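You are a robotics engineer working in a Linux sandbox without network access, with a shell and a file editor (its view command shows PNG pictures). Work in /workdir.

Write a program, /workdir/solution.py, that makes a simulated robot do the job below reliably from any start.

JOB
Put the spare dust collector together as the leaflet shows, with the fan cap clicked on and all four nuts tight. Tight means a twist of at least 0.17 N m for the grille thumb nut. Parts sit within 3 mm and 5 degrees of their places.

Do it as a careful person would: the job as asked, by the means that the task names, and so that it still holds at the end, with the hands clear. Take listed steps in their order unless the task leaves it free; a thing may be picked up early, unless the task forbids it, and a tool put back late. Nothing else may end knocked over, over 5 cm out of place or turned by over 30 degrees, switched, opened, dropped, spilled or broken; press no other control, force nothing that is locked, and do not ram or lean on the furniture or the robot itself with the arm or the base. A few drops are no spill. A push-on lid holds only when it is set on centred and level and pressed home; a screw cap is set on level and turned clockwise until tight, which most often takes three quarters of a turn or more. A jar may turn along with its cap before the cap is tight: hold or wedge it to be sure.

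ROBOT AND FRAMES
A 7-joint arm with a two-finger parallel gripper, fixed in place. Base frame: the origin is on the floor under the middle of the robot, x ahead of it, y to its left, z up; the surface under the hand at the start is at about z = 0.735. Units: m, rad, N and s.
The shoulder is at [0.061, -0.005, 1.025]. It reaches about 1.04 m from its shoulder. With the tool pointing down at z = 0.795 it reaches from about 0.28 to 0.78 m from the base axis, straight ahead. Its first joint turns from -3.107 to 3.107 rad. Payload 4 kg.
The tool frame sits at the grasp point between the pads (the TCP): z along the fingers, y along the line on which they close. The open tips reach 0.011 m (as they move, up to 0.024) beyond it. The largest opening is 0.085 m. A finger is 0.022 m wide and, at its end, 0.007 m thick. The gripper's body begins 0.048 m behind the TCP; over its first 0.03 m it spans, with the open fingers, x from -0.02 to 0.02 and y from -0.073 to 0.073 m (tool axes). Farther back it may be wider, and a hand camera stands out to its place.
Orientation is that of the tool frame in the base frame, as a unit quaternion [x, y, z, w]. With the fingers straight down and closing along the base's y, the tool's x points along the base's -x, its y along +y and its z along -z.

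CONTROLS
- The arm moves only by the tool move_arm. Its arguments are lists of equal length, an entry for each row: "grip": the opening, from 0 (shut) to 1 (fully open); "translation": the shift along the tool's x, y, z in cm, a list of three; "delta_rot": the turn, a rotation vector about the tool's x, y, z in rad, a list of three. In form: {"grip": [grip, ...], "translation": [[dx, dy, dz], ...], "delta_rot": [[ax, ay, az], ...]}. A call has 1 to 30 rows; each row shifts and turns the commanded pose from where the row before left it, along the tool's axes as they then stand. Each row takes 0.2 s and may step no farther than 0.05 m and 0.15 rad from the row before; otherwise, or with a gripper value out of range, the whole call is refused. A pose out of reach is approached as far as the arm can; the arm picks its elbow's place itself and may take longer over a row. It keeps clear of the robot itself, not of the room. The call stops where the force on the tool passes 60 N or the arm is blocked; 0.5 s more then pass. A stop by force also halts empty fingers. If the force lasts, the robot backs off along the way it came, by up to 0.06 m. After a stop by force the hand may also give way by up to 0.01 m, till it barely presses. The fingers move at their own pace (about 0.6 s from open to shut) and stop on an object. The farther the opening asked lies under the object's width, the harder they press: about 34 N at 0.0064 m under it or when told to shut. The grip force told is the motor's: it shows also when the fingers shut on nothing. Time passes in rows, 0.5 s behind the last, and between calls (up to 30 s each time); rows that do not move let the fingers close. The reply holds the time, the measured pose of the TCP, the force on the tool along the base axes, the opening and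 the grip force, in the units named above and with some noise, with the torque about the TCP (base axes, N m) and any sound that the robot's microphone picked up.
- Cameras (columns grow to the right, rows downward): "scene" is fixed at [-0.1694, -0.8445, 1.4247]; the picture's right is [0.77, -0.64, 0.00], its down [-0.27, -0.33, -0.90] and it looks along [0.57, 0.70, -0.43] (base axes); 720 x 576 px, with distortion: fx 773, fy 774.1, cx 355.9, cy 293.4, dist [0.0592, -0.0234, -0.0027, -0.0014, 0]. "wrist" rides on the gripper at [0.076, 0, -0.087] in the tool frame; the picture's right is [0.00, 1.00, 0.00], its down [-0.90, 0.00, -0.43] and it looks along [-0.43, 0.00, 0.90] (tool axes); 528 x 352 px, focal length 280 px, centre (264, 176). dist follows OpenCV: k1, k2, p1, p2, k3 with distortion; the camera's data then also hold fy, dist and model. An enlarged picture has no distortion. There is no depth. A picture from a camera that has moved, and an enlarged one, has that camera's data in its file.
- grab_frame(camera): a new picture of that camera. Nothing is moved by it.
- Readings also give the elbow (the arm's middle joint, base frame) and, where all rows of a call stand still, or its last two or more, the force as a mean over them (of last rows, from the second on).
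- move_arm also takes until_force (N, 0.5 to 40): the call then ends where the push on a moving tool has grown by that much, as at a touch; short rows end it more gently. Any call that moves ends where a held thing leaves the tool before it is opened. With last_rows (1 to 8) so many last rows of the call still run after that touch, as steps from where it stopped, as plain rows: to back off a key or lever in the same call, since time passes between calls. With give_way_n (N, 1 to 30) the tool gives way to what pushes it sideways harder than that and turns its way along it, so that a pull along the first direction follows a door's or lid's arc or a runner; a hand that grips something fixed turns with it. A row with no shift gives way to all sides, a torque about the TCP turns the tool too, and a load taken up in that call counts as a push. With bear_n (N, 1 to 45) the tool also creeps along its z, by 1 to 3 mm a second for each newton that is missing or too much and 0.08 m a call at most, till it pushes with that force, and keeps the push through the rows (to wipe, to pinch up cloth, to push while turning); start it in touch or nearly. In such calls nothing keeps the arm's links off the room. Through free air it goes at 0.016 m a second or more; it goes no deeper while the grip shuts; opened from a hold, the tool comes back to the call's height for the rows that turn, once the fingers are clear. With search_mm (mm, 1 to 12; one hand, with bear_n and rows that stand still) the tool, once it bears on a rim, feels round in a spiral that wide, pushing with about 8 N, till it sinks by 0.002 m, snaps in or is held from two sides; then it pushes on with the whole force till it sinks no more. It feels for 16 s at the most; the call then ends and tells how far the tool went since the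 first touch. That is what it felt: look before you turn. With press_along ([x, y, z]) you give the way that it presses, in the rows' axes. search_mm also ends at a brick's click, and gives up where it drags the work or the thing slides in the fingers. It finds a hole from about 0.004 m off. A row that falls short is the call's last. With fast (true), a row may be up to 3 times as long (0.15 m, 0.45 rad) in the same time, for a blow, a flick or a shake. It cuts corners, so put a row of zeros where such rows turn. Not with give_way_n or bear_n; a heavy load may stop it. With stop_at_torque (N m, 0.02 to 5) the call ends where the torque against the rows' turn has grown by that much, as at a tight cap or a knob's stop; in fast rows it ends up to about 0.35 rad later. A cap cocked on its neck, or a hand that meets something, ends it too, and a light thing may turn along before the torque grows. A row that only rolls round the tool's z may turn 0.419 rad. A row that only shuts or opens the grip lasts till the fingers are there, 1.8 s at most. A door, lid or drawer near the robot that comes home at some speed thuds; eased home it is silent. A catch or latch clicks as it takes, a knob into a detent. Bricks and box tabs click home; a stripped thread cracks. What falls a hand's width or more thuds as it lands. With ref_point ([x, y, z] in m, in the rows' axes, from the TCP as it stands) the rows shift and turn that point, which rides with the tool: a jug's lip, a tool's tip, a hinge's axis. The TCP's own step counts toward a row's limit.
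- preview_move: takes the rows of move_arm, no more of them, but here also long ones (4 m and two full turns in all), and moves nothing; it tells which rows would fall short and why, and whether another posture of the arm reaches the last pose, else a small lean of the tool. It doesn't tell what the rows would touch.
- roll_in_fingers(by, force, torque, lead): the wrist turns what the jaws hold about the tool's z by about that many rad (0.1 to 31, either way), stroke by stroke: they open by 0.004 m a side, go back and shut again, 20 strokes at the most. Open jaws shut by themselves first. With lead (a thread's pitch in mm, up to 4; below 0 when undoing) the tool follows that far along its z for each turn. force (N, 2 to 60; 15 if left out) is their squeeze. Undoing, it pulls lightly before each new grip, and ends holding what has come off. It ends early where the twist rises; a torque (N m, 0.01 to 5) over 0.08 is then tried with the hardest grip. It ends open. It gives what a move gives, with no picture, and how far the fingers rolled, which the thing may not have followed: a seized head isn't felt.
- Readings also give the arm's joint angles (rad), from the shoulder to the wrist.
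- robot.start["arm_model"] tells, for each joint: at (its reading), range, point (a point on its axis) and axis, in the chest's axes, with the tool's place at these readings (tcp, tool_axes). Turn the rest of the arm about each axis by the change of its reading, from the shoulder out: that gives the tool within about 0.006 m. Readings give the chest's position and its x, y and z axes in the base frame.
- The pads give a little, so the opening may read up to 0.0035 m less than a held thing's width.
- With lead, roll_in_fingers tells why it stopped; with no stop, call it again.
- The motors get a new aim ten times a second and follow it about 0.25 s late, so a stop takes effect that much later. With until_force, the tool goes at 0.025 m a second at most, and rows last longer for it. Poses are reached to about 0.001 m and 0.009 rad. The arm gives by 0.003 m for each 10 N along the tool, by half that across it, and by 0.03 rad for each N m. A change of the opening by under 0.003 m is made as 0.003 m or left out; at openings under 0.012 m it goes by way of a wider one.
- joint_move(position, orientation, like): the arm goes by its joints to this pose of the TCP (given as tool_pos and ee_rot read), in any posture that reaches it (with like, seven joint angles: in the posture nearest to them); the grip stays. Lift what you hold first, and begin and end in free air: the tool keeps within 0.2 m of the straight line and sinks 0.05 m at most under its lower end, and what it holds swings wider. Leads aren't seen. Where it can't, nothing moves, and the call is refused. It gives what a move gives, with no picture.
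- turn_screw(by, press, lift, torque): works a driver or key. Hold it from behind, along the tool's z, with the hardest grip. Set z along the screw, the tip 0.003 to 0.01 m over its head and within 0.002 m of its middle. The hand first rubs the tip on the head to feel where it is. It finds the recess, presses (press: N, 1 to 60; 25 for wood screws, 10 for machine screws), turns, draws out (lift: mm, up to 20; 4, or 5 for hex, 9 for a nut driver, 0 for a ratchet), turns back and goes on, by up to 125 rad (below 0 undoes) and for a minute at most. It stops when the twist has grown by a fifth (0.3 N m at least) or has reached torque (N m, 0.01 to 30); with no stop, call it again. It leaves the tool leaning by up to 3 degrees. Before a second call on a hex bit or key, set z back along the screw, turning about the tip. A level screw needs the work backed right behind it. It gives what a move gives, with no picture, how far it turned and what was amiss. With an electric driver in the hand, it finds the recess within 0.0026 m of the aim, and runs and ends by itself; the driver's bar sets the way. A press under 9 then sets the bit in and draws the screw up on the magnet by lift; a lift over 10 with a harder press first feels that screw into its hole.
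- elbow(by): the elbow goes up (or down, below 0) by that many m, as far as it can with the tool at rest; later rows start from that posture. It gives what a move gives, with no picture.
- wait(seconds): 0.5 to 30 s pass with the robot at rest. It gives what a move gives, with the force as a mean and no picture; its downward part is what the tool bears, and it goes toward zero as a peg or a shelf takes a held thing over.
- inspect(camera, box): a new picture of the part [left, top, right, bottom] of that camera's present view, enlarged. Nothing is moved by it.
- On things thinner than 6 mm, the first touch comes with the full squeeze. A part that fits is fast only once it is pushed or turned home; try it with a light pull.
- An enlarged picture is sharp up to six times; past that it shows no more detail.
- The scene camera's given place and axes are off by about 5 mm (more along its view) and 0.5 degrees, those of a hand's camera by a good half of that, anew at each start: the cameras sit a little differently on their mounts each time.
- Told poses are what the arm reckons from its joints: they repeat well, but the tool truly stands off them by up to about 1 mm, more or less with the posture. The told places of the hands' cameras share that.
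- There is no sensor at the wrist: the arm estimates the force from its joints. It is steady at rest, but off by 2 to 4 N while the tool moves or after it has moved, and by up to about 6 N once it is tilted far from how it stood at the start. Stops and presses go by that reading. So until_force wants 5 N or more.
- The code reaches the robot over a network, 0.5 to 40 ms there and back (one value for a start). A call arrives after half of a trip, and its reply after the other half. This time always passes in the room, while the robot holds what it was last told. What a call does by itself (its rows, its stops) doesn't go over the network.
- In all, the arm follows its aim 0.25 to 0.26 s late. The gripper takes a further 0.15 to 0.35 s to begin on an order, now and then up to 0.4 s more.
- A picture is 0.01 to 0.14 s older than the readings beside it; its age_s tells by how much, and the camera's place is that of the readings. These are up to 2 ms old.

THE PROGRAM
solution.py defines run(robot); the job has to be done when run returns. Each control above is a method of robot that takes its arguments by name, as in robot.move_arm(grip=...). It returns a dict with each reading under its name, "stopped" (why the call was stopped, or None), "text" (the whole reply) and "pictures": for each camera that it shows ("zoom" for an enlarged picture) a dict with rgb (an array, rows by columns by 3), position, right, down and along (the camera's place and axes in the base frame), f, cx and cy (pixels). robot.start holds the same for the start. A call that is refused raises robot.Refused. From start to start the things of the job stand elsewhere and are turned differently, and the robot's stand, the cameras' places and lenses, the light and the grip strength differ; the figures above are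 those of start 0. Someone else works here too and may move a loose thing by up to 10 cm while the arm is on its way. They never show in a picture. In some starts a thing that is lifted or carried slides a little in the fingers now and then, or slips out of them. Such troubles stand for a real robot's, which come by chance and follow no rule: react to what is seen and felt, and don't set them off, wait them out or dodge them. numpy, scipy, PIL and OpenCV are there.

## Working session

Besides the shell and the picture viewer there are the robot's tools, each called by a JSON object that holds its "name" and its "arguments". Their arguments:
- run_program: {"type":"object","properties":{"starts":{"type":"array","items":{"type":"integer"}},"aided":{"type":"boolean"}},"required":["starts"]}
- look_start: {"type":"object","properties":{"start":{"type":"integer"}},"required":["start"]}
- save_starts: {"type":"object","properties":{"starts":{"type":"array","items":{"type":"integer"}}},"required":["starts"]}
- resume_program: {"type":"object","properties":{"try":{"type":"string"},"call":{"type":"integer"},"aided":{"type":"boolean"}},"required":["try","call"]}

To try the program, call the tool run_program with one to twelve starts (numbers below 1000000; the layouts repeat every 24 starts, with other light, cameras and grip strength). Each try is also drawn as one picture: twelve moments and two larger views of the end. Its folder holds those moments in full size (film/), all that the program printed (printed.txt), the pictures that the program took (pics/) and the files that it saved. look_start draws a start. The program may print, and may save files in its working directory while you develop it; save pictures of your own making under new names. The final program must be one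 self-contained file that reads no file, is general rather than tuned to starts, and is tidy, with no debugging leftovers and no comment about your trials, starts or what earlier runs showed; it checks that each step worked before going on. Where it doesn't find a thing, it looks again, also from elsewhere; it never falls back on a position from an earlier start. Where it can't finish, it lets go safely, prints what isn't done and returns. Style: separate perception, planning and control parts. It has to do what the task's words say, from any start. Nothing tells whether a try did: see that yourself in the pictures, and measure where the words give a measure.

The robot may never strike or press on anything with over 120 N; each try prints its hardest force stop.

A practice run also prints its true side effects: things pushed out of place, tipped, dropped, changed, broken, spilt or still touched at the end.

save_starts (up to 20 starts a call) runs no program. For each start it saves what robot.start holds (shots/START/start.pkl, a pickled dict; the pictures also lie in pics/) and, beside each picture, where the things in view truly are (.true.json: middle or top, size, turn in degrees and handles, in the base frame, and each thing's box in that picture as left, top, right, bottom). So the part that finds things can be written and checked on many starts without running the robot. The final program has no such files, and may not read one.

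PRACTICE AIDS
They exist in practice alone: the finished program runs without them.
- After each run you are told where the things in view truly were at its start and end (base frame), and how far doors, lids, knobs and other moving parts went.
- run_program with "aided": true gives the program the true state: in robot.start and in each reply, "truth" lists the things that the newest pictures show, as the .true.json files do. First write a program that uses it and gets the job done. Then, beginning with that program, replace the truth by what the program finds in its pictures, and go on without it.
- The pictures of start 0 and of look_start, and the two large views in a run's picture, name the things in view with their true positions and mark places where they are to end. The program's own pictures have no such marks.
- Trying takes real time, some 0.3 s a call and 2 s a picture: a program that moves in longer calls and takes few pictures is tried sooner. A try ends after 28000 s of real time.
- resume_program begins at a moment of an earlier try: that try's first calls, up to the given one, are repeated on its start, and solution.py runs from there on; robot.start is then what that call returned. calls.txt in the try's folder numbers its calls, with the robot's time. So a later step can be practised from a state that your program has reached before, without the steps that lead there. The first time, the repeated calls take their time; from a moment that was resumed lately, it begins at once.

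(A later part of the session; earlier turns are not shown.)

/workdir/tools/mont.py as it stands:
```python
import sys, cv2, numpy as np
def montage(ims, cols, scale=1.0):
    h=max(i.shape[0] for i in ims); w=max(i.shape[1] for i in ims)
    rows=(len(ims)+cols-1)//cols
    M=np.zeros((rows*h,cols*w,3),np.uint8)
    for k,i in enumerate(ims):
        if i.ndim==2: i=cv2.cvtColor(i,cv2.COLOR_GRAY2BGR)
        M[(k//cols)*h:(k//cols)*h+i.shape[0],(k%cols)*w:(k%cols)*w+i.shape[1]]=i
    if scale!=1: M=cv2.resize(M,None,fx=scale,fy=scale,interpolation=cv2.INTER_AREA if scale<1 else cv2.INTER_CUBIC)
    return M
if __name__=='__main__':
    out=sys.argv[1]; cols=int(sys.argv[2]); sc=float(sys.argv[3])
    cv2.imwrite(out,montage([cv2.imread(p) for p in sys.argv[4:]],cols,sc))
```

```bash
cd /workdir && cat src/k_arm.py src/m_hand.py
```

```text
# =============================================================================
# Control
# =============================================================================

class Setback(Exception):
    """A step went wrong in a way that trying it anew may mend."""


class Arm:
    """Moves the tool along poses of the base frame and keeps the latest readings."""

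    def __init__(self, robot, scene):
        self.robot, self.scene = robot, scene
        self.reach = Reach(robot.start)
        self.lens = robot.start["pictures"]["wrist"]
        self.seat, self.mount, self.pictures = CAMERA, Pose(), 0
        self.opening, self.snapped = OPENING, False
        self.read(robot.start)
        self.aim = self.pose

    def call(self, name, **arguments):
        try:
            return getattr(self.robot, name)(**arguments)
        except self.robot.Refused as refusal:
            raise Setback(f"the robot refused a call ({refusal})") from refusal

    def read(self, reply):
        self.text = reply["text"]
        self.pose = Pose(reply["tool_pos"], Rotation.from_quat(reply["ee_rot"]).as_matrix())
        self.joints, self.elbow = np.array(reply["joint angles"]), np.array(reply["elbow"])
        self.width, self.squeeze = reply["width"], reply["finger_force"]
        self.force = np.array(reply.get("mean force", reply["wrist_force"]))
        self.stopped = reply.get("stopped") or ("out of reach" if "out of reach" in self.text else "")
        self.snapped |= any(line.startswith("heard") and ("snap" in line or "click" in line)
                            for line in self.text.splitlines())

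    def rows(self, poses, free=True, **options):
        """One call that runs through the poses. Returns whether it ran to its end."""
        shifts, turns, last = [], [], self.aim
        for pose in poses:
            shifts.append((last.R.T @ (pose.p - last.p) * 100).tolist())
            turns.append(turn_of(last.R.T @ pose.R).tolist())
            last = pose
        grip = float(np.clip(self.opening / OPENING, 0, 1))
        self.read(self.call("move_arm", grip=[grip] * len(poses), translation=shifts,
                            delta_rot=turns, **options))
        if self.stopped or "bear_n" in options:
            self.aim = self.pose
        elif options or not free or last is self.aim:
            self.aim = last
        else:
            # Rows add to a commanded pose that is never told: keep the record of it from drifting.
            self.aim = last.toward(self.pose, 0.25 if norm(self.pose.p - last.p) < 1.5 * MM else 0.85)
        return not self.stopped

    def follow(self, corners, step=30 * MM, swing=0.13, **options):
        """Go through the poses in rows of at most that step and swing."""
        poses, last = [], self.aim
        for corner in corners:
            count = max(1, math.ceil(norm(corner.p - last.p) / step - 1e-6),
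                        math.ceil(norm(turn_of(last.R.T @ corner.R)) / swing - 1e-6))
            poses += [last.toward(corner, (k + 1) / count) for k in range(count)]
            last = corner
        return all(self.rows(poses[k:k + 30], **options) for k in range(0, len(poses), 30))

    def travel(self, tool, height=TRAVEL_HEIGHT + 30 * MM, load=None):
        """Go to a pose by way of a height for the TCP."""
        for _ in range(2):
            if min(self.joints[1], self.joints[5]) < 0 and load is None:
                self.unwind()
            if self.follow(route(self.scene, self.reach, self.aim, tool, height, load), 48 * MM, 0.148):
                return self.raise_elbow()
            if self.stopped != "out of reach":
                break
            self.unwind()
        raise Setback("the arm was stopped on its way")

    def raise_elbow(self):
        """Bring the elbow, which strays as the tool turns, back up where it is clear of the room."""
        angle, height = self.reach.swivel(self.pose, self.elbow)
        if angle > 0.55:
            self.order("elbow", by=float(np.clip(height, 0.02, 0.3)))

    def unwind(self):
        """Rise well over the table and take the plain posture, elbow up, that the plans count on."""
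        if self.pose.p[2] < TABLE + 0.24:
            self.follow([self.reach.drawn_in(self.aim.raised(rise))
                         for rise in np.linspace(0, TABLE + 0.24 - self.aim.p[2], 5)[1:]])
        for side, radius in itertools.product((0.0, 0.3, -0.3), (0.5, 0.6)):
            point = self.reach.point(self.reach.bearing(self.pose.p) + side, radius, TABLE + 0.32)
            tool = self.reach.upright(point, math.copysign(1.5, self.joints[6]))
            with contextlib.suppress(Setback):
                return self.order("joint_move", position=tool.p.tolist(),
                                  orientation=Rotation.from_matrix(tool.R).as_quat().tolist(),
                                  like=self.reach.joints(tool).tolist())
            self.raise_elbow()
        raise Setback("the arm finds no way to its working posture")

    def rest(self, rows=2, **options):
        return self.rows([self.aim] * rows, **options)

    def set_opening(self, opening):
        self.opening = min(max(opening, 0.0), OPENING)
        self.rest(1)

    def order(self, name, **arguments):
        """One of the robot's own routines, after which the tool is held where it stands."""
        self.read(self.call(name, **arguments))
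        self.aim = self.pose

    def picture(self, points=None, margin=0.0):
        """An enlarged picture that holds the points, or the widest one clear of the fingers."""
        size = np.array(self.lens["rgb"].shape[1::-1])
        middle, width = size * (0.5, 0.32), 0.636 * size[0]
        if points is not None:
            local = (self.pose @ self.seat @ self.mount).inverse()(points)
            scale = self.lens["f"] / np.maximum(local[:, 2:], 0.02)
            pixels = (self.lens["cx"], self.lens["cy"]) + scale * local[:, :2]
            low = np.clip((pixels - margin * scale).min(0), 0, size)
            high = np.clip((pixels + margin * scale).max(0), 0, size)
            middle, width = (low + high) / 2, max(((high - low) / size).max(), 1 / 6) * size[0]
        extent = size * min(6 * math.ceil(width / 6), size[0]) // size[0]
        corner = np.clip(middle - extent / 2, 0, size - extent).astype(int)
        box = np.r_[corner, corner + extent].tolist()
        picture = self.call("inspect", camera="wrist", box=box)["pictures"]["zoom"]
        self.pictures += 1
        self.seat = self.seat.toward(self.pose.inverse() @ camera_pose(picture), 1 / (self.pictures + 2))
        return View(picture, self.mount, self.width, self.seat)


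STROKE_SPIN = 2.6
SIDEWAYS_STIFFNESS = 3.0 / MM


class Hand:
    """Takes parts, carries them, sets them down and turns nuts."""

    def __init__(self, arm, scene, observer):
        self.arm, self.reach, self.scene, self.observer = arm, arm.reach, scene, observer
        self.held = self.grasp = self.anchor = self.origin = None

    def sync(self, tool):
        """Move the held part along with the tool."""
        if self.held is not None:
            self.held.carry(tool @ self.anchor.inverse())
            self.anchor = tool

    def holds(self):
        """Whether something keeps the fingers from closing as far as they were told to."""
        return self.held is not None and self.arm.squeeze > 5 and self.arm.width > self.arm.opening + 0.6 * MM

    def tool_for(self, place):
        """The tool pose that puts the held part at a place."""
        return place @ self.held.pose.inverse() @ self.anchor

    def approach(self, part, grasp):
        """Come over a part and measure it from as nearly above as keeps it in view."""
        tool = hovering(part.pose @ grasp.tool, grasp.opening)
        ahead = np.interp(grasp.pitch, (-0.6, 0.0, 0.6, 1.0), (0.0, 0.7, 0.7, 0.0))
        above = self.reach.drawn_in(tool.shifted(ahead * (part.middle - tool(CAMERA.p)) * (1, 1, 0)))
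        others = self.scene.near(above.p, 0.15)
        if min(self.scene.clearance(above.toward(tool, share), grasp.opening, others)
               for share in (0.0, 0.3, 0.6)) < 10 * MM:
            above = self.reach.drawn_in(above.raised(TRAVEL_HEIGHT + 25 * MM - above.p[2]))
        self.arm.travel(above)
        part.covariance = resting(part.kind, 3)
        found, view = self.observer.sight(part, part.covariance)
        if found.support < 0.6:
            raise Setback(f"the {part.kind.name} is not where it was")
        part.fuse(found, view)

    def take(self, part, grasp):
        self.arm.opening = grasp.opening
        height = TRAVEL_HEIGHT + 30 * MM
        if not part.fallen:
            self.approach(part, grasp)
            height = self.arm.aim.p[2]
        tool = part.pose @ grasp.tool
        over = hovering(tool, grasp.opening)
        self.arm.travel(over, max(over.p[2], height))
        if not self.arm.follow([tool], 5 * MM, until_force=7):
            self.scene.ground.mark(footprints(tool, grasp.opening))
            raise Setback(f"the fingers met something beside the {part.kind.name}")
        found, view = self.observer.sight(part, part.covariance + resting(part.kind, 2, 1))
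        if found.support < 0.45:
            raise Setback(f"the {part.kind.name} is not between the fingers")
        part.fuse(found, view)
        self.held, self.grasp, self.anchor, self.origin = part, grasp, view.tool, tool
        miss = (part.pose @ grasp.tool).p - view.tool.p
        if norm(miss) > 1.2 * MM:
            self.origin = tool.shifted(miss)
            self.arm.follow([self.origin], 2 * MM, until_force=7)
            self.anchor = self.arm.pose
        self.arm.set_opening(grasp.grip.width - grasp.grip.squeeze)
        self.arm.snapped = False
        self.centre_held()
        if not self.holds() or self.arm.width > grasp.grip.width + 3 * MM + 10 * MM * abs(grasp.skew):
            self.let_go()
            self.scene.ground.mark(footprints(tool, grasp.opening))
            raise Setback(f"the fingers do not close on the {part.kind.name}")

    def centre_held(self):
        """The pads have pushed the part to their middle and squared it up."""
        part, tool = self.held, self.anchor
        pinch = part.pose(self.grasp.pinch)
        across = part.pose.R @ self.grasp.square.R[:, 1]
        part.pose = part.pose.turned(turn_of(turn_between(across, tool.R[:, 1])), pinch)
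        part.pose = part.pose.shifted(tool.R[:, 1] * ((tool.p - pinch) @ tool.R[:, 1]))
        loose = 1 + 20 * abs(self.grasp.skew)
        part.covariance = part.covariance + loose ** 2 * spread((0.25, 0.4, 0.25), (0.4, 0.6, 0.6), tool.R)

    def lift(self):
        self.arm.follow([self.arm.aim.raised(20 * MM)], 8 * MM)
        self.check_held()

    def check_held(self):
        """Look at the part in the fingers and take note of how it sits there."""
        part = self.held
        self.sync(self.arm.pose)
        view = self.arm.picture(part.pose(part.kind.skin), 8 * MM)
        self.sync(view.tool)
        for scale in (1, 2.5):
            slide = scale ** 2 * spread((2.5, 0.7, 3.5), (1.5, 5, 2), view.tool.R)
            found = self.observer.match(part, view, part.covariance + slide)
            if found.support > 0.6:
                break
        if found.support < 0.45 or not self.holds():
            raise Setback(f"the {part.kind.name} has left the fingers")
        if part.surprise(found, view) > 3.5:
            part.covariance = part.covariance + slide
        part.fuse(found, view)

    def carry(self, place):
        """Bring the held part to a place, low over the other things so that a fall would be short."""
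        kind = self.held.kind
        hanging = self.anchor.p[2] - self.held.pose(kind.skin)[:, 2].min()
        height = HOVER_HEIGHT + 8 * MM + 0.15 * kind.radius + hanging
        try:
            self.arm.travel(self.tool_for(place), height, self.held)
        finally:
            self.sync(self.arm.pose)

    def move(self, place):
        """Bring the held part straight to a place nearby."""
        arrived = self.arm.follow([self.reach.drawn_in(self.tool_for(place))], 15 * MM, 0.08)
        self.sync(self.arm.pose)
        if not arrived:
            raise Setback(f"the {self.held.kind.name} was stopped on its way")

    def lower(self, place, marks, force=7):
        """Go down to a place, slowly past the marked heights. Returns the height that is left."""
        target = self.tool_for(place)
        height, poses = self.arm.aim.p[2] - target.p[2], []
        while height > -1.5 * MM:
            slow = any(-4 * MM < height - mark < 7 * MM for mark in marks)
            height = max(height - (1.5 if slow else 5) * MM, -1.5 * MM)
            poses.append(target.raised(height))
        self.arm.follow(poses, until_force=force)
        self.sync(self.arm.pose)
        return self.arm.pose.p[2] - target.p[2]

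    def feel_for(self, place):
        """Feel round for the seat on whose rim the held part stands. Returns the height that is left."""
        self.arm.rest(3, bear_n=8, search_mm=3, press_along=(-self.arm.aim.R[2]).tolist())
        self.sync(self.arm.pose)
        return self.held.pose.p[2] - place.p[2]

    def let_go(self, back=0.0):
        """Open the fingers and leave, first backward by so much if the part is to topple."""
        self.arm.set_opening(max(self.grasp.grip.width, self.arm.width) + 6 * MM)
        self.held = None
        if back:
            self.arm.follow([self.reach.drawn_in(self.arm.aim @ Pose((0, 0, -back)))], 10 * MM)
        self.rise(60 * MM)

    def rise(self, height):
        self.arm.follow([self.reach.drawn_in(self.arm.aim.raised(share * height))
                         for share in (0.15, 0.35, 0.65, 1.0)])

    def put_back(self):
        """Set what the fingers may still hold down where it was taken."""
        if self.holds():
            self.carry((self.origin @ self.anchor.inverse() @ self.held.pose).raised(30 * MM))
            self.arm.follow([self.origin], 2 * MM, until_force=7)
            self.sync(self.arm.pose)
            self.let_go()
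        self.held = None

    def press(self, point):
        """Push on a point with the shut fingertips, harder and harder until something snaps."""
        spin = self.reach.lean_and_spin(self.arm.aim)[1]
        tool = self.reach.upright(point + tip_reach(0) * UP, np.clip(spin, -2.3, 2.3))
        self.arm.travel(tool.raised(60 * MM), tool.p[2] + 60 * MM)
        self.arm.set_opening(0)
        self.arm.follow([tool.raised(10 * MM)])
        self.arm.rest(3)
        unloaded = self.arm.force
        self.arm.follow([tool.raised(-5 * MM)], MM, until_force=7)
        self.arm.rest(3)
        for _ in range(14):
            push = self.arm.force - unloaded
            if self.arm.snapped or self.arm.stopped or push[2] > 49:
                break
            step = np.r_[push[:2] / SIDEWAYS_STIFFNESS, -(5 if push[2] < 35 else 2.5) * MM]
            self.arm.rows([self.arm.aim.shifted(step * share) for share in (0.5, 1, 1, 1)], free=False)
        self.arm.follow([tool.raised(15 * MM)], 10 * MM)
        self.rise(60 * MM)

    def roll(self, angle, swing=0.41):
        """Turn the tool about its own axis, clockwise from above for an angle over 0."""
        count = math.ceil(abs(angle) / swing)
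        if not self.arm.rows([self.arm.aim @ Pose(R=yawed(angle * (k + 1) / count)) for k in range(count)]):
            raise Setback("the hand was stopped in its turn")

    def straddle(self, stud):
        """Come down with open fingers round the nut on a stud."""
        self.arm.opening = 36 * MM
        self.arm.travel(self.reach.drawn_in(screwing_pose(self.reach, stud, STROKE_SPIN, 25 * MM)))

    def run_down(self, stud, strokes):
        """Turn a nut with a light grip, which slips once the nut is down."""
        if not self.arm.follow([screwing_pose(self.reach, stud, STROKE_SPIN, MM)], 4 * MM, until_force=7):
            raise Setback("the fingers met something beside the nut")
        for _ in range(strokes):
            self.arm.set_opening(21.5 * MM)
            self.arm.follow([screwing_pose(self.reach, stud, STROKE_SPIN)])
            self.roll(2 * STROKE_SPIN)
            self.arm.set_opening(32 * MM)
            self.arm.follow([screwing_pose(self.reach, stud, -STROKE_SPIN, MM)])
            self.roll(-2 * STROKE_SPIN)

    def tighten(self, stud, torque):
        """Give a nut a last twist with the hardest grip. Returns whether that met the torque."""
        self.arm.follow([screwing_pose(self.reach, stud, STROKE_SPIN)])
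        self.arm.set_opening(0)
        self.roll(0.4, 0.1)
        self.arm.set_opening(32 * MM)
        self.arm.order("roll_in_fingers", by=0.6, torque=torque, lead=1.0)
        self.arm.opening = 36 * MM
        return "rose to the torque" in self.arm.text
```

```bash
cd /workdir && cat src/p_job.py; cat dev/debug.py; cat dev/dropsmall.py
```

```text
# =============================================================================
# The job
# =============================================================================

TRIES = 8
TIGHT = 0.17  # N m


class Failure(Exception):
    """The job cannot be taken any further."""


class Seat:
    """Where the leaflet puts a part: at a point of its base part (sizes in mm).

    Counted from there, the part is brought to the height `rise`, first meets the assembly at
    `entry` and is let go at `short`.
    """

    def __init__(self, kind, base, at, rise, entry, short=0.0):
        self.kind, self.base, self.at = kind, base, Pose(np.array(at) * MM)
        self.rise, self.entry, self.short = rise * MM, entry * MM, short * MM
        self.part, self.tried, self.done = None, False, False


def leaflet():
    return [Seat(MOTOR, HOUSING, (0, 0, 11.5), 30, 6),
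            Seat(FAN, MOTOR, (0, 0, 20), 40, 23),
            Seat(CAP, MOTOR, (0, 0, 37), 25, 6, 2),
            *[Seat(SLEEVE, HOUSING, (x, y, 11.5), 100, 87.5, 15.5) for x, y in STUDS],
            Seat(FRAME, HOUSING, (0, 0, 61.5), 50, 37.5),
            *[Seat(FILTER, FRAME, (x, 0, 5), 45, 5) for x in (-36, 36)],
            Seat(GRILLE, FRAME, (0, 0, 23), 27, 14.5),
            *[Seat(NUT, GRILLE, (x, y, 3), 24, 11.5, 6.3) for x, y in STUDS],
            Seat(REST, GRILLE, (0, 62, 3), 25, 10.7)]


class Job:
    """Takes the leaflet's steps in their order and tries a step anew after a setback."""

    def __init__(self, robot):
        self.scene = Scene()
        self.arm = Arm(robot, self.scene)
        self.reach, self.start = self.arm.reach, self.arm.pose.p
        self.observer = Observer(self.arm, self.scene)
        self.hand = Hand(self.arm, self.scene, self.observer)
        self.seats = leaflet()
        self.part, self.astray = None, False

    def do(self):
        self.arm.unwind()
        self.attempt(self.find_housing)
        self.attempt(self.find_parts)
        self.attempt(self.bring_housing_near)
        for seat in self.seats:
            self.attempt(self.install, seat)

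    def attempt(self, step, *arguments):
        for left in reversed(range(TRIES)):
            try:
                self.recover()
                step(*arguments)
                self.part, self.astray = None, False
                return
            except Setback as setback:
                if not left:
                    raise Failure(str(setback)) from setback

    def recover(self):
        """After a setback, free the hand and find the assembly and the part that it was working on."""
        part = self.part
        if part is None:
            return
        self.hand.put_back()
        self.hand.rise(max(0.0, TRAVEL_HEIGHT + 30 * MM - self.arm.pose.p[2]))
        if self.astray:
            self.arm.set_opening(50 * MM)
            self.astray = not self.observer.seek_assembly()
        if not part.fitted and part in self.scene.parts:
            self.find_again(part)
        self.part = None

    def find_again(self, part):
        """Forget how a loose part lies and look for it anew; it may have dropped into a seat."""
        self.scene.parts.remove(part)
        self.arm.set_opening(50 * MM)
        guesses = [self.seated(seat, part.pose) for seat in self.seats
                   if seat.kind is part.kind and not seat.part and self.scene.of_kind(seat.base, True)]
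        guesses = [pose for pose in guesses if norm((pose.p - part.middle)[:2]) < 30 * MM]
        if not self.observer.trace(part.kind, part.middle, guesses):
            self.observer.survey([part.kind], part.middle)

    def fitted(self, kind):
        return self.scene.of_kind(kind, True)[0]

    def place_of(self, seat):
        return self.fitted(seat.base).pose @ seat.at

    def find_housing(self):
        self.scene.parts = []
        if not self.observer.survey([HOUSING], self.reach.point(0.15, 0.57, TABLE)):
            raise Failure("the housing was not found")
        housing = self.scene.parts[0]
        self.observer.study(housing)
        housing.fitted = True
        self.observer.find_stand(housing)

    def find_parts(self):
        self.scene.ground = Ground()
        self.observer.survey(KINDS)
        self.scene.ground.known = [self.start, *(part.middle for part in self.scene.parts)]

    def bring_housing_near(self):
        """Slide the housing toward the base if a nut could not be turned where it stands."""
        housing = self.fitted(HOUSING)
        if studs_in_reach(self.reach, housing.pose):
            return
        self.part, self.astray = housing, True
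        places = nearer_places(self.scene, self.reach, housing)[:3]
        moves = level_moves(HOUSING, rough=True)
        transfers = (plan_transfer(self.scene, self.reach, housing, moves, [place], 0.0) for place in places)
        transfer = next(filter(None, transfers), None)
        if transfer is None:
            raise Failure("the housing cannot be brought within reach")
        self.hand.take(housing, transfer.grasp)
        self.arm.follow([self.hand.tool_for(transfer.place)], 4 * MM, 0.03, until_force=20)
        self.hand.sync(self.arm.pose)
        housing.pose = Pose.flat(*housing.pose.p[:2], TABLE, housing.pose.yaw)
        self.hand.let_go()
        if not self.observer.seek_assembly() or not studs_in_reach(self.reach, housing.pose):
            raise Setback("the housing does not stand within reach")

    def choose(self, seat):
        """The loose part to take for a seat and how, after righting it or bringing it nearer if need be."""
        kind, moves = seat.kind, level_moves(seat.kind)
        for _ in range(8):
            if not self.scene.of_kind(kind, False) and not self.observer.survey([kind], self.start):
                raise Failure(f"no {kind.name} was found")
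            parts = self.scene.of_kind(kind, False)
            fallen = [part for part in parts if part.fallen]
            if fallen and self.fetch(fallen):
                continue
            places, rise = kind.alike(self.place_of(seat).raised(seat.short), 12), seat.rise - seat.short
            plans = [(part, plan_transfer(self.scene, self.reach, part, moves, places, rise))
                     for part in parts if not part.fallen]
            plans = [plan for plan in plans if plan[1] is not None]
            if plans:
                return min(plans, key=lambda plan: plan[1].cost)
            if not self.fetch(parts):
                break
        self.part = next(iter(self.scene.of_kind(kind, False)), None)
        raise Setback(f"the {kind.name} cannot be taken")

    def fetch(self, parts):
        """Set one of the parts on a free spot, as upright as can be. Returns whether one was in reach."""
        for part in parts:
            if not free_spots(self.scene, self.reach, part):
                self.observer.map_ground(survey_points(self.scene, self.reach, (0.42, 0.6), 1.0, 0.22))
            places = [Pose.flat(*spot, k * math.pi / 6)
                      for spot in free_spots(self.scene, self.reach, part) for k in range(12)]
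            moves = righting_moves(part) if part.fallen else level_moves(part.kind, rough=True)
            transfer = plan_transfer(self.scene, self.reach, part, moves, places, 60 * MM)
            if transfer is not None:
                break
        else:
            return False
        self.part, fallen = part, part.fallen
        self.hand.take(part, transfer.grasp)
        self.hand.lift()
        self.hand.carry(transfer.place.raised(30 * MM))
        self.hand.check_held()
        self.hand.move(transfer.place.raised(15 * MM))
        self.hand.lower(transfer.place, [0.0, 4 * MM])
        self.hand.let_go(2 * part.kind.radius if part.fallen else 0.0)
        if fallen:
            self.find_again(part)
        else:
            part.pose = Pose.flat(*part.pose.p[:2], TABLE + 2 * MM, part.pose.yaw)
        self.part = None
        return True

    def measure_seat(self, seat):
        """Measure the assembly from over a seat, looking past a wide part on both sides."""
        base, part = self.fitted(seat.base), self.hand.held
        if part is None or not part.kind.wide:
            return self.observer.follow_assembly(base)
        seen, middle = False, part.pose
        for side in (-1, 1):
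            self.hand.move(middle.shifted(side * 55 * MM * self.arm.aim.R[:, 1] * (1, 1, 0)))
            seen |= self.observer.follow_assembly(base, not seen)
        return seen

    def install(self, seat):
        """One step of the leaflet, taken up where an earlier try left off."""
        there = [part for part in self.scene.of_kind(seat.kind, False) if self.lies_in(seat, part.pose)]
        self.check_fitted(seat, seat.part or (there[0] if there else self.fit(seat)))
        if seat.kind is CAP:
            self.click(seat)
        elif seat.kind is NUT:
            self.screw(seat)
        seat.done = True

    def fit(self, seat):
        """Take a loose part and set it into its seat. Returns the part."""
        part, transfer = self.choose(seat)
        self.part, doubted = part, seat.tried
        turned = self.place_of(seat).raised(seat.short).inverse() @ transfer.place

        def place(height):
            return self.place_of(seat).raised(height) @ turned

        self.hand.take(part, transfer.grasp)
        self.hand.lift()
        clear = max(seat.rise, TABLE + 111 * MM - place(0).p[2])
        self.hand.carry(place(clear))
        self.hand.check_held()
        self.astray = seat.tried = True
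        if not self.measure_seat(seat) and not doubted:
            raise Setback(f"the seat of the {seat.kind.name} does not show")
        self.hand.move(place(clear))
        if clear > seat.rise + 5 * MM:
            self.hand.move(place(seat.rise))
            self.measure_seat(seat)
        self.insert(seat, place)
        self.hand.let_go()
        return part

    def insert(self, seat, place):
        """Lower the held part into its seat; where it catches, feel for the way in or look again."""
        for _ in range(3):
            self.hand.move(place(seat.entry + 7 * MM))
            left = self.hand.lower(place(seat.short), [seat.entry - seat.short, 0.0])
            if left > 1.7 * MM and self.hand.holds():
                left = self.hand.lower(place(seat.short), [left])
            if left > 1.7 * MM and self.hand.holds():
                left = self.hand.feel_for(place(seat.short))
            if left < 2.5 * MM and self.hand.holds():
                return
            self.hand.move(self.hand.held.pose.raised(seat.rise - seat.short - left))
            self.hand.check_held()
            self.measure_seat(seat)
            self.hand.move(place(seat.rise))
        raise Setback(f"the {seat.kind.name} does not go into its seat")

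    def seated(self, seat, pose):
        """The pose of a part in the seat, as it is before any pressing or screwing, nearest to this one."""
        place = self.place_of(seat).raised(seat.short if seat.kind in (CAP, NUT) else 0.0)
        if seat.kind in (FAN, CAP, SLEEVE, NUT):
            return place @ Pose(R=yawed(pose.yaw - place.yaw))
        return seat.kind.nearest_like(place, pose.yaw)

    def lies_in(self, seat, pose):
        change = change_between(seat.kind, self.seated(seat, pose), pose)
        lowest = -4 * MM - (seat.short if seat.kind is NUT else 0.0)
        return norm(change[:2]) < 2.5 * MM and lowest < change[2] < 2.5 * MM and norm(change[3:]) < 0.05

    def check_fitted(self, seat, part):
        """Look whether the part that was let go lies in its seat."""
        self.part, self.astray = part, True
        part.fitted, seat.part = False, None
        for again in (False, True):
            if again and self.observer.look_at(part.middle, 0.18 + part.kind.radius):
                self.measure_seat(seat)
            part.pose = self.seated(seat, part.pose)
            part.covariance = spread((0.7, 0.7, 2.5), (0.7, 0.7, 2))
            found, view = self.observer.sight(part, part.covariance)
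            if found.support > 0.5 and self.lies_in(seat, found.pose):
                part.covariance = spread(0.5, 0.4)
                part.fuse(found, view)
                # Later seats count from the part's axes, so these have to be the housing's.
                part.pose = part.kind.nearest_like(part.pose, self.place_of(seat).yaw)
                part.fitted, seat.part = True, part
                return
        raise Setback(f"the {seat.kind.name} does not lie in its seat")

    def click(self, seat):
        """Press the cap home, unless it has clicked as it was set on."""
        if not self.arm.snapped:
            self.hand.press(seat.part.pose((0, 0, CAP.height)))
        if not self.arm.snapped:
            raise Setback("the fan cap did not click")
        seat.part.pose = self.place_of(seat)

    def screw(self, seat):
        """Run a nut down its stud and tighten it, with as much twist to spare as the grip can bear."""
        nut = seat.part
        for strokes, spare in ((8, 0.07), (2, 0.05), (3, 0.04), (7, 0.03)):
            self.hand.straddle(self.place_of(seat).p)
            if not self.measure_seat(seat):
                raise Setback("the grille does not show")
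            self.hand.run_down(self.place_of(seat).p, strokes)
            self.measure_seat(seat)
            nut.pose = self.place_of(seat).raised(2 * MM)
            found, _ = self.observer.sight(nut, spread((0.4, 0.4, 3), (0.4, 0.4, 10)))
            down = found.support > 0.5 and found.pose.p[2] - self.place_of(seat).p[2] < 1.5 * MM
            tight = down and self.hand.tighten(self.place_of(seat).p, TIGHT + spare)
            self.hand.rise(25 * MM)
            if tight:
                nut.pose = self.place_of(seat)
                return
        raise Setback("a nut does not get tight")

    def withdraw(self):
        """Put down whatever is held and take the hand clear of the work."""
        try:
            self.hand.put_back()
            self.arm.set_opening(max(self.arm.opening, 36 * MM))
            bearing = np.clip(self.reach.bearing(self.arm.pose.p), -0.3, 0.5)
            self.arm.travel(self.reach.upright(self.reach.point(bearing, 0.45, TABLE + 0.25), 0.0))
        except Setback as setback:
            print(f"The hand could not be cleared: {setback}.")


def run(robot):
    job = Job(robot)
    try:
        job.do()
    except Exception as failure:  # whatever ends the job, the hand still has to let go safely
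        print(f"Stopped: {failure}.")
    job.withdraw()
    left = [seat.kind.name for seat in job.seats if not seat.done]
    print(f"Not done: {', '.join(left)}." if left else "The dust collector is assembled.")


# ---- dev only ----
import pickle, time, functools
np.set_printoptions(suppress=True, linewidth=200, precision=2)
TK={'dust collector housing':HOUSING,'fan motor':MOTOR,'fan wheel':FAN,'fan cap':CAP,'wrist rest':REST,'pleated filter':FILTER,'grille thumb nut':NUT,'spacer sleeve':SLEEVE,'filter frame':FRAME,'slotted grille':GRILLE}
def tpose(t): return Pose.flat(t['centre'][0],t['centre'][1],t['foot_top_z'][0] if t['tilt']<1 else t['centre'][2]-0.009,np.radians(t['yaw']))
DEV={'n':0,'pic':0,'truth':None,'t':0}
def fmt(p): return f'[{p.p[0]*1000:.1f} {p.p[1]*1000:.1f} {(p.p[2]-TABLE)*1000:.1f} y{math.degrees(p.yaw):.1f} t{math.degrees(p.tilt):.1f}]'
LOG=open('log.txt','w'); T0=time.time()
def say(*a): print(f'#{DEV["n"]} t{DEV["t"]:.0f} r{time.time()-T0:.0f}',*a,file=LOG,flush=True)
_read=Arm.read
def read(self,reply):
    _read(self,reply); DEV['t']=reply['t']; DEV['reply']=reply
    extra=[l for l in self.text.split('\n') if l.split(':')[0] not in('t','tool_pos','ee_rot','wrist_force','moment','width','finger_force','joint angles','elbow','chest position','chest axes','mean force','stops so far',"joints allow a turn about the tool's z of")]
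    if extra and not reply.get('pictures'): say('   TEXT',' / '.join(extra)[:400],'F',self.force,'w',round(self.width*1000,1),*(['q',self.joints,'elbow',self.elbow] if 'leant' in self.text or 'reach' in self.text else []))
Arm.read=read
_picture=Arm.picture
def picture(self,*a,**k):
    v=_picture(self,*a,**k); DEV['pic']+=1; v.n=DEV['n']
    pickle.dump(dict(pic={k:x for k,x in DEV['last']['pictures']['zoom'].items() if k!='rgb'},mount=(self.mount.p,self.mount.R),seat=(self.seat.p,self.seat.R),width=self.width,truth=DEV['last'].get('truth')),open(f'v{v.n:03d}.pkl','wb'))
    return v
Arm.picture=picture
_omatch=Observer.match
def omatch(self,part,view,search):
    f=_omatch(self,part,view,search)
    c=change_between(part.kind,part.pose,f.pose)
    say(f'  match v{view.n} {part.kind.name}: sup {f.support:.2f} share {f.share:.2f} d',c[:3]*1000,np.degrees(c[3:]),'surprise %.1f'%(part.surprise(f,view) if f.covariance is not None else -1),fmt(f.pose))
    im=np.ascontiguousarray(view.image[...,::-1].astype(np.uint8))
    others=[(o.kind,o.pose) for o in self.scene.near(part.middle,0.13,[part])]
    P,px,n,sh=model_edges(part.kind,f.pose,view,others)
    if len(P):
        off,g=view.nearest_edges(px,n,3.0)
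        for p,gg,o in zip(px,g,off): cv2.circle(im,tuple(np.round(p*8).astype(int)),7,(0,200,0) if gg and abs(o)<1.8 else (0,0,255),-1,cv2.LINE_AA,3)
    cv2.putText(im,f'{view.n} {part.kind.name} {f.support:.2f}',(4,14),0,0.5,(255,0,255),1,cv2.LINE_AA)
    cv2.imwrite(f'm{view.n:03d}_{part.kind.name.split()[-1]}.jpg',im)
    pickle.dump(dict(kind=part.kind.name,guess=(part.pose.p,part.pose.R),search=search,found=(f.pose.p,f.pose.R),others=[(k.name,p.p,p.R) for k,p in others]),open(f'm{view.n:03d}_{part.kind.name.split()[-1]}.pkl','wb'))
    return f
Observer.match=omatch
def traced(cls,name,show=None):
    fn=getattr(cls,name)
    @functools.wraps(fn)
    def w(self,*a,**k):
        try: r=fn(self,*a,**k)
        except Setback as e:
            say(f'{name} SETBACK',e); raise
        say(name,show(self,r,*a,**k) if show else '')
        return r
    setattr(cls,name,w)
traced(Hand,'take',lambda s,r,part,g:f'{part.kind.name} from tilt {math.degrees(part.pose.tilt):.0f} pitch {math.degrees(g.pitch):.0f} skew {math.degrees(g.skew):.0f} at {g.grip.at*1000} w {s.arm.width*1000:.1f} ff {DEV["reply"]["finger_force"]} in-hand offset {(g.square@s.anchor.inverse()@part.pose).p*1000} {np.degrees(turn_of((g.square@s.anchor.inverse()@part.pose).R))} q {s.arm.joints}')
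def truth_near(kind,p):
    c=[t for t in DEV['truth'] or [] if TK.get(t['name']) is kind]
    if not c: return ''
    t=min(c,key=lambda t:norm(np.array(t['centre'])-p)); return f"TRUE {np.array(t['centre'])*1000-(0,0,735)} foot {t['foot_top_z'][0]*1000-735:.0f} yaw {t['yaw']} tilt {t['tilt']}"
traced(Job,'install',lambda s,r,seat:f'DONE {seat.kind.name} {fmt(seat.part.pose)} '+truth_near(seat.kind,seat.part.middle))
traced(Job,'screw',lambda s,r,seat:f'DONE {fmt(s.fitted(HOUSING).pose)} '+truth_near(NUT,seat.part.middle)+' '+truth_near(HOUSING,seat.part.middle))
traced(Hand,'let_go',lambda s,r,*a:f'lean {math.degrees(math.acos(np.clip(-s.arm.pose.R[2,2],-1,1))):.0f}')
traced(Job,'fetch',lambda s,r,parts:f'{r}')
traced(Job,'find_housing',lambda s,r:f'{fmt(s.fitted(HOUSING).pose)} mount {s.arm.mount.p*1000} stand {s.scene.stand and (s.scene.stand.place.p,s.scene.stand.half,np.degrees(s.scene.stand.place.tilt))}')
traced(Job,'find_parts',lambda s,r:(pickle.dump(dict(parts=[(p.kind.name,p.pose.p,p.pose.R) for p in s.scene.parts],ground=s.scene.ground.map,stand=s.scene.stand and (s.scene.stand.place.p,s.scene.stand.place.R,s.scene.stand.half)),open('scene.pkl','wb')),' '.join(f'{p.kind.name[-4:]}{fmt(p.pose)}' for p in s.scene.parts))[1])
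traced(Job,'bring_housing_near',lambda s,r:fmt(s.fitted(HOUSING).pose))
traced(Observer,'seek_assembly'); traced(Observer,'examine',lambda s,r,p:f'{r[0]:.2f} {p.kind.name} mid {r[1].middle*1000-(0,0,735)} y{math.degrees(r[1].pose.yaw):.0f} t{math.degrees(r[1].pose.tilt):.0f} '+truth_near(p.kind,p.middle)); traced(Hand,'put_back'); traced(Arm,'unwind',lambda s,r:f'{s.joints}')
traced(Hand,'press',lambda s,r,p:f'{s.arm.snapped}'); traced(Job,'click'); traced(Hand,'feel_for',lambda s,r,p:f'left {r*1000:.1f}'); traced(Hand,'tighten',lambda s,r,p,t:f'{r} {t:.2f}'); traced(Hand,'run_down',lambda s,r,*a:f'q {s.arm.joints}')
traced(Hand,'roll',lambda s,r,a,*b:f'{a:.1f} F {s.arm.force} Mz {DEV["reply"]["moment"][2]:.2f} sw {s.reach.swivel(s.arm.pose,s.arm.elbow)[0]:.2f} w {s.arm.width*1000:.1f} ff {DEV["reply"]["finger_force"]}')
traced(Observer,'trace',lambda s,r,kind,p,g:f'{r} {len(g)} {kind.name} near {p*1000} '+('' if r else truth_near(kind,p)))
_suspects=suspects
def suspects(kind,views,others):
    pickle.dump(dict(kind=kind.name,views=[v.n for v in views],others=[(k.name,p.p,p.R) for k,p in others],truth=DEV['truth']),open(f'loc{views[0].n:03d}.pkl','wb'))
    return _suspects(kind,views,others)
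_likeliest=likeliest
def likeliest(kind,pose,views,others):
    pickle.dump(dict(kind=kind.name,pose=(pose.p,pose.R),views=[v.n for v in views],others=[(k.name,p.p,p.R) for k,p in others],truth=DEV['truth']),open(f'lik{views[0].n:03d}.pkl','wb'))
    return _likeliest(kind,pose,views,others)
_order=Arm.order
def order(self,name,**k):
    q=self.joints; p=self.pose; t=DEV['t']; sw=self.reach.swivel(self.pose,self.elbow); _order(self,name,**k)
    if name=='elbow': say('elbow',k,'swivel %.2f -> %.2f'%(sw[0],self.reach.swivel(self.pose,self.elbow)[0]),q[:3],self.joints[:3],'moved %.1f'%(norm(self.pose.p-p.p)*1000),'dt %.1f'%(DEV['t']-t))
Arm.order=order
_do=Job.do
def do(self):
    try: _do(self)
    except Failure as e: say('FAILURE',e); raise
    except Exception:
        import traceback; say('CRASH',traceback.format_exc()); print('CRASH'); raise
Job.do=do
traced(Hand,'lower',lambda s,r,place,*a,**k:f'left {r*1000:.1f} F {s.arm.force} lateral {(s.held.pose.p-place.p)[:2]*1000}')

class Spy:
    def __init__(self,robot):
        self._r=robot; self.start=dict(robot.start); self.Refused=robot.Refused
        if 'wrist' not in self.start.get('pictures',{}): self.start['pictures']={'wrist':dict(rgb=np.zeros((352,528,3)),f=279.5,cx=264.,cy=176.)}
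    def __getattr__(self,name):
        fn=getattr(self._r,name)
        def w(**k):
            DEV['n']+=1; r=fn(**k); DEV['last']=r
            if r.get('pictures') and 'truth' in r: DEV['truth']=r['truth']
            return r
        return w
_init=Arm.__init__
Arm.__init__=lambda self,robot,scene:_init(self,Spy(robot),scene)
# ---- dev harness: let small parts fall over the housing, then let the job recover ----
_measure=Job.measure_seat
DROPPED=set()
def measure_seat(self,seat):
    part=self.hand.held
    if part is not None and part.kind not in DROPPED:
        DROPPED.add(part.kind)
        rng=np.random.default_rng(int(abs(self.arm.joints.sum())*1e6))
        way={MOTOR:rng.uniform(10,85),FAN:rng.uniform(10,100),SLEEVE:rng.uniform(20,60)}[part.kind]*MM
        to=self.hand.origin.p-part.middle if part.kind is not SLEEVE else part.middle-self.fitted(HOUSING).middle
        off=unit(to*(1,1,0))*way
        self.hand.move(part.pose.shifted(off))
        say('DROP',part.kind.name,self.fitted(HOUSING).pose.inverse()(part.middle)*1000)
        self.arm.set_opening(self.arm.width+12*MM); self.arm.rest(4)
        raise Setback('dropped on purpose')
    return _measure(self,seat)
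Job.measure_seat=measure_seat
_leaflet=leaflet
def leaflet(): return [s for s in _leaflet() if s.kind in (MOTOR,FAN,SLEEVE)][:3]
```

```bash
cd /workdir && cat tools/dev.py tools/show.py tools/t_loc.py tools/t_inside.py tools/log.sh; ls runs/035_start216 | head -80; tail -25 runs/035_start216/log.txt | cut -c1-220
```

```text
import sys,pickle,json,os,glob,time
sys.path.insert(0,'/workdir/tools')
from mont import montage
for f in sorted(glob.glob('/workdir/src/[a-y]_*.py')): exec(compile(open(f).read(),f,'exec'))
np.set_printoptions(suppress=True,linewidth=200,precision=2)
TK={'dust collector housing':HOUSING,'fan motor':MOTOR,'fan wheel':FAN,'fan cap':CAP,'wrist rest':REST,'pleated filter':FILTER,'grille thumb nut':NUT,'spacer sleeve':SLEEVE,'filter frame':FRAME,'slotted grille':GRILLE}
def tpose(t): return Pose.flat(t['centre'][0],t['centre'][1],t['foot_top_z'][0] if t['tilt']<1 else t['centre'][2]-0.009,np.radians(t['yaw']))
def draw(view,items,scale=2,others=()):
    im=cv2.resize(view.image[...,::-1].astype(np.uint8),None,fx=scale,fy=scale,interpolation=cv2.INTER_CUBIC)
    for kind,pose in items:
        P,px,n,sh=model_edges(kind,pose,view,others)
        if len(P)==0: continue
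        off,f=view.nearest_edges(px,n,2.0)
        for p,g,o in zip(px,f,off): cv2.circle(im,tuple(np.round((p+0.5)*scale*8-4).astype(int)),9,(0,200,0) if g and abs(o)<1.2 else (0,0,255),-1,cv2.LINE_AA,3)
    return im
from PIL import Image
def load_view(run,n):
    d=pickle.load(open(f'{run}/v{n:03d}.pkl','rb')); pic=dict(d['pic']); pic['rgb']=np.array(Image.open(sorted(glob.glob(f'{run}/pics/*_zoom.png'),key=lambda f:int(os.path.basename(f).split('_')[0]))[view_numbers(run).index(n)]).convert('RGB'))
    v=View(pic,Pose(*d['mount']),d['width'],Pose(*d['seat'])); v.n=n; v.truth=d.get('truth'); return v
def view_numbers(run): return sorted(int(os.path.basename(f)[1:-4]) for f in glob.glob(f'{run}/v*.pkl'))
# usage: show.py out cols scale run:n run:n ...
exec(open('/workdir/tools/dev.py').read())
ims=[]
for a in sys.argv[4:]:
    r,n=a.split(':'); v=load_view('/workdir/runs/'+r,int(n)); im=np.ascontiguousarray(v.image[...,::-1].astype(np.uint8))
    cv2.putText(im,a,(4,14),0,0.5,(255,0,255),1,cv2.LINE_AA); ims.append(im)
cv2.imwrite(sys.argv[1],montage(ims,int(sys.argv[2]),float(sys.argv[3])))
exec(open('/workdir/tools/dev.py').read())
cv2.setNumThreads(1)
KN={k.name:k for k in KINDS}
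_ag=agreed; REC={}
def agreed(*a):
    r=_ag(*a); REC[id(r[1])]=r[0]; KEEP.append(r[1]); return r
KEEP=[]
def case(f):
    run=os.path.dirname(f); d=pickle.load(open(f,'rb')); kind=KN[d['kind']]
    views=[load_view(run,n) for n in d['views']]; others=[(KN[k],Pose(p,R)) for k,p,R in d['others']]
    t0=time.time(); p=locate(kind,views,others)
    c=[t for t in d['truth'] if TK.get(t['name']) is kind and all(norm(np.array(t['centre'])-o(k.middle))>0.012 for k,o in others)]
    ref=p.middle if p else ground_point(views[0],views[0].size/2,TABLE)
    t=min(c,key=lambda t:norm(np.array(t['centre'])-ref)) if c else None
    s=f'{run[-3:]} {d["views"][0]} {kind.name[-6:]} {time.time()-t0:.0f}s '
    if t: s+=f'true tilt {t["tilt"]} d {np.round((np.array(t["centre"])-ref)*1000).astype(int)} '
    if p: s+=f'tilt {math.degrees(p.pose.tilt):.0f} merit {REC[id(p)]:.2f} up {sum(way_up(kind,p.pose,v,others) for v in views):.1f}'
    else: s+='NONE'
    if not p or not t or abs(math.degrees(p.pose.tilt)-t['tilt'])>5 or norm(np.array(t['centre'])-ref)>0.004: s+=' <<<'
    return s
if __name__=='__main__':
    from multiprocessing import Pool
    fs=[f for a in sys.argv[1:] for f in (sorted(glob.glob(a+'/loc*.pkl')) if os.path.isdir(a) else [a])]
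    with Pool(2) as P:
        for s in P.imap(case,fs): print(s,flush=True)
exec(open('/workdir/tools/dev.py').read())
# can a part that lies inside the housing be taken out?
name,N=sys.argv[1],int(sys.argv[2]); kind={'motor':MOTOR,'cap':CAP,'sleeve':SLEEVE,'fan':FAN}[name]
tilt={'up':UPRIGHT,'edge':ON_EDGE,'shaft':ON_SHAFT,'flip':FLIPPED}[sys.argv[3]]
st=pickle.load(open('shots/9/start.pkl','rb')); reach=Reach(st); rng=np.random.default_rng(1); ok=[]; t0=time.time()
while len(ok)<N:
    sc=Scene(); sc.ground.map[:]=0
    H=Pose.flat(*reach.point(0.2,rng.uniform(0.48,0.6),TABLE),rng.uniform(-3.14,3.14))
    items=[(HOUSING,H)]
    if kind is not MOTOR: items+=[(MOTOR,H.raised(0.0115))]
    if kind in (CAP,SLEEVE): items+=[(FAN,H.raised(0.0315)@Pose(R=yawed(rng.uniform(0,1))))]
    P=H@Pose.flat(*rng.uniform(-0.07,0.07,2),0.0118,rng.uniform(-3.14,3.14))@kind.lying(tilt)
    if len(sys.argv)>4: P=H@Pose.flat(rng.choice([-1,1])*rng.uniform(0.0882,0.095),rng.uniform(-0.05,0.05),0,rng.uniform(-0.1,0.1))@kind.lying(tilt)
    if (len(sys.argv)==4 and np.abs(H.inverse()(P(kind.skin))[:,:2]).max()>0.0765) or any(k.distance(q.inverse()(P(kind.skin))).min()<0 or kind.distance(P.inverse()(q(k.skin))).min()<0 for k,q in items): continue
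    sc.parts=[Part(k,q,spread(1,1)) for k,q in items]
    for q in sc.parts: q.fitted=True
    part=Part(kind,P,spread(1,1)); sc.parts.append(part)
    places=[Pose.flat(*reach.point(-0.5,0.5,TABLE),k*math.pi/6) for k in range(12)]
    T=plan_transfer(sc,reach,part,righting_moves(part) if part.fallen else level_moves(kind,True),places,0.06)
    ok.append(T is not None)
print(name,sys.argv[3],sum(ok),'/',N,'%.0fs'%(time.time()-t0))
#!/bin/bash
# usage: log.sh run from to
sed -n "${2:-1},${3:-9999}p" /workdir/runs/$1/log.txt | sed 's/the force on the tool changed by as much as was asked; the commanded pose now lies on the row.s line, as far along as the tool got/FORCE/; s/ r[0-9]* / /; s/  */ /g; s/\[ /[/g; s/ \]/]/g' | cut -c1-${4:-190}
calls.txt
film
film.png
lik005.pkl
loc071.pkl
log.txt
m011_housing.jpg
m011_housing.pkl
m013_housing.jpg
m013_housing.pkl
m015_housing.jpg
m015_housing.pkl
m017_housing.jpg
m017_housing.pkl
m053_motor.jpg
m053_motor.pkl
m056_motor.jpg
m056_motor.pkl
m059_motor.jpg
m059_motor.pkl
m061_motor.jpg
m061_motor.pkl
pics
printed.txt
scene.pkl
solution.py
v003.pkl
v005.pkl
v007.pkl
v009.pkl
v011.pkl
v013.pkl
v015.pkl
v017.pkl
v019.pkl
v021.pkl
v023.pkl
v025.pkl
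v027.pkl
v029.pkl
v031.pkl
v033.pkl
v035.pkl
v037.pkl
v039.pkl
v041.pkl
v043.pkl
v045.pkl
v047.pkl
v049.pkl
v051.pkl
v053.pkl
v056.pkl
v059.pkl
v061.pkl
v068.pkl
v071.pkl
v073.pkl
v075.pkl
v077.pkl
v079.pkl
v081.pkl
v083.pkl
v085.pkl
v087.pkl
v089.pkl
v091.pkl
v093.pkl
v095.pkl
v097.pkl
v099.pkl
v101.pkl
v104.pkl
v106.pkl
v108.pkl
v110.pkl
v112.pkl
v114.pkl
v116.pkl
v118.pkl
#1 t3 r1 unwind [ 0.89  0.47  0.03  1.22 -0.01  1.46  1.51]
#9 t11 r10 examine 0.82 housing mid [652.69 172.6   43.21] y7 t0 TRUE [650. 175.  49.] foot 0 yaw -173.0 tilt 0
#11 t15 r12   match v11 housing: sup 0.83 share 0.99 d [ 4.32  2.86 -4.22] [ 0.14 -0.11 -0.09] surprise 21.0 [657.1 175.4 -4.0 y7.2 t0.1]
#13 t18 r15   match v13 housing: sup 0.90 share 1.00 d [ 1.35 -3.28 -4.24] [ 0.18 -0.01 -0.01] surprise 14.3 [654.1 169.3 -4.0 y7.3 t0.0]
#15 t22 r18   match v15 housing: sup 0.84 share 1.00 d [-6.54 -0.7  -6.56] [ 0.25  0.11 -0.03] surprise 32.5 [646.1 172.0 -6.3 y7.3 t0.1]
#17 t26 r21   match v17 housing: sup 0.88 share 1.00 d [-5.39  8.03 -4.29] [ 0.49  0.14 -0.01] surprise 41.1 [647.2 180.9 -4.0 y7.3 t0.3]
#21 t32 r26 find_housing [650.4 174.8 -0.2 y-172.7 t0.1] mount [-2.16 -0.62 -6.94] stand (array([0.9 , 0.14, 0.88]), array([0.22, 0.18]), np.float64(59.80913571168493))
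#51 t81 r106 find_parts sing[650.4 174.8 -0.2 y-172.7 t0.1] rame[680.8 614.5 3.7 y90.7 t0.2] ille[744.5 -202.1 11.8 y-168.7 t4.0] heel[656.0 457.2 3.3 y15.6 t0.6] rest[750.5 449.1 5.3 y90.2 t2.9] lter[519.2 -130.2 4.1 y1
#51 t81 r106 bring_housing_near [650.4 174.8 -0.2 y-172.7 t0.1]
#53 t88 r110   match v53 motor: sup 0.93 share 1.00 d [-0.36 -1.43  0.43] [ 0.09 -0.09  0.43] surprise 0.6 [538.3 422.2 4.0 y0.7 t0.2]
#56 t93 r113   match v56 motor: sup 0.89 share 1.00 d [0.34 0.17 0.16] [ 0.19  0.44 -0.02] surprise 1.4 [538.4 422.5 4.2 y0.7 t0.4]
#57 t95 r115 take motor from tilt 0 pitch 0 skew 0 at [0. 0.] w 40.0 ff 19.3 in-hand offset [-0.29  0.    0.63] [0.   0.16 0.  ] q [ 0.87  1.06  0.36  1.06 -0.35  1.08 -0.5 ]
#59 t96 r117   match v59 motor: sup 0.92 share 0.83 d [ 0.15 -0.27 -0.11] [-0.12  0.35 -0.32] surprise 1.0 [538.2 421.8 24.6 y0.6 t0.3]
#61 t100 r122   match v61 motor: sup 0.96 share 0.83 d [ 0.06 -0.03  0.06] [0.02 0.07 0.11] surprise 0.3 [651.0 175.2 110.9 y7.3 t0.2]
#62 t102 r124 DROP motor [ 18.83 -65.03 132.06]
#64 t104 r126 install SETBACK dropped on purpose
#64 t104 r126 put_back 
#68 t110 r131 seek_assembly 
#75 t116 r153 trace False 0 motor near [623.56 236.72 866.95] TRUE [636. 195.  28.] foot -7 yaw 81.0 tilt 133
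#218 t395 r392 FAILURE no motor was found
#218 t395 r392 put_back 
```

```bash
cd /workdir && export OMP_NUM_THREADS=1 OPENBLAS_NUM_THREADS=1 && python3 tools/show.py view/top.png 3 1.0 035_start216:71 035_start216:73 035_start216:75 035_start221:74 035_start221:76 035_start221:78; tail -8 runs/035_start221/log.txt | cut -c1-220
```

```text
#84 t144 r189 examine 0.00 motor mid [615.88 135.32  19.71] y44 t135 TRUE [621. 143.  28.] foot -7 yaw -43.0 tilt 134
#90 t151 r195 examine 0.00 motor mid [611.77 141.93  19.71] y-138 t135 TRUE [621. 143.  28.] foot -7 yaw -43.0 tilt 134
#90 t151 r195 trace False 0 motor near [582.93 164.8  868.09] TRUE [621. 143.  28.] foot -7 yaw -43.0 tilt 134
#112 t182 r222 elbow {'by': 0.02} swivel 0.57 -> 0.45 [ 0.47  0.92 -0.6 ] [ 0.51  0.9  -0.46] moved 0.9 dt 1.0
#197 t353 r359 elbow {'by': 0.02} swivel 0.58 -> 0.10 [ 0.26  0.92 -0.61] [ 0.4   0.86 -0.05] moved 0.5 dt 1.9
#203 t369 r368 elbow {'by': 0.06857700405420865} swivel 0.79 -> 0.21 [0.13 0.7  1.32] [-0.3   0.43  0.51] moved 0.3 dt 2.3
#250 t455 r431 FAILURE no motor was found
#250 t455 r431 put_back 
```

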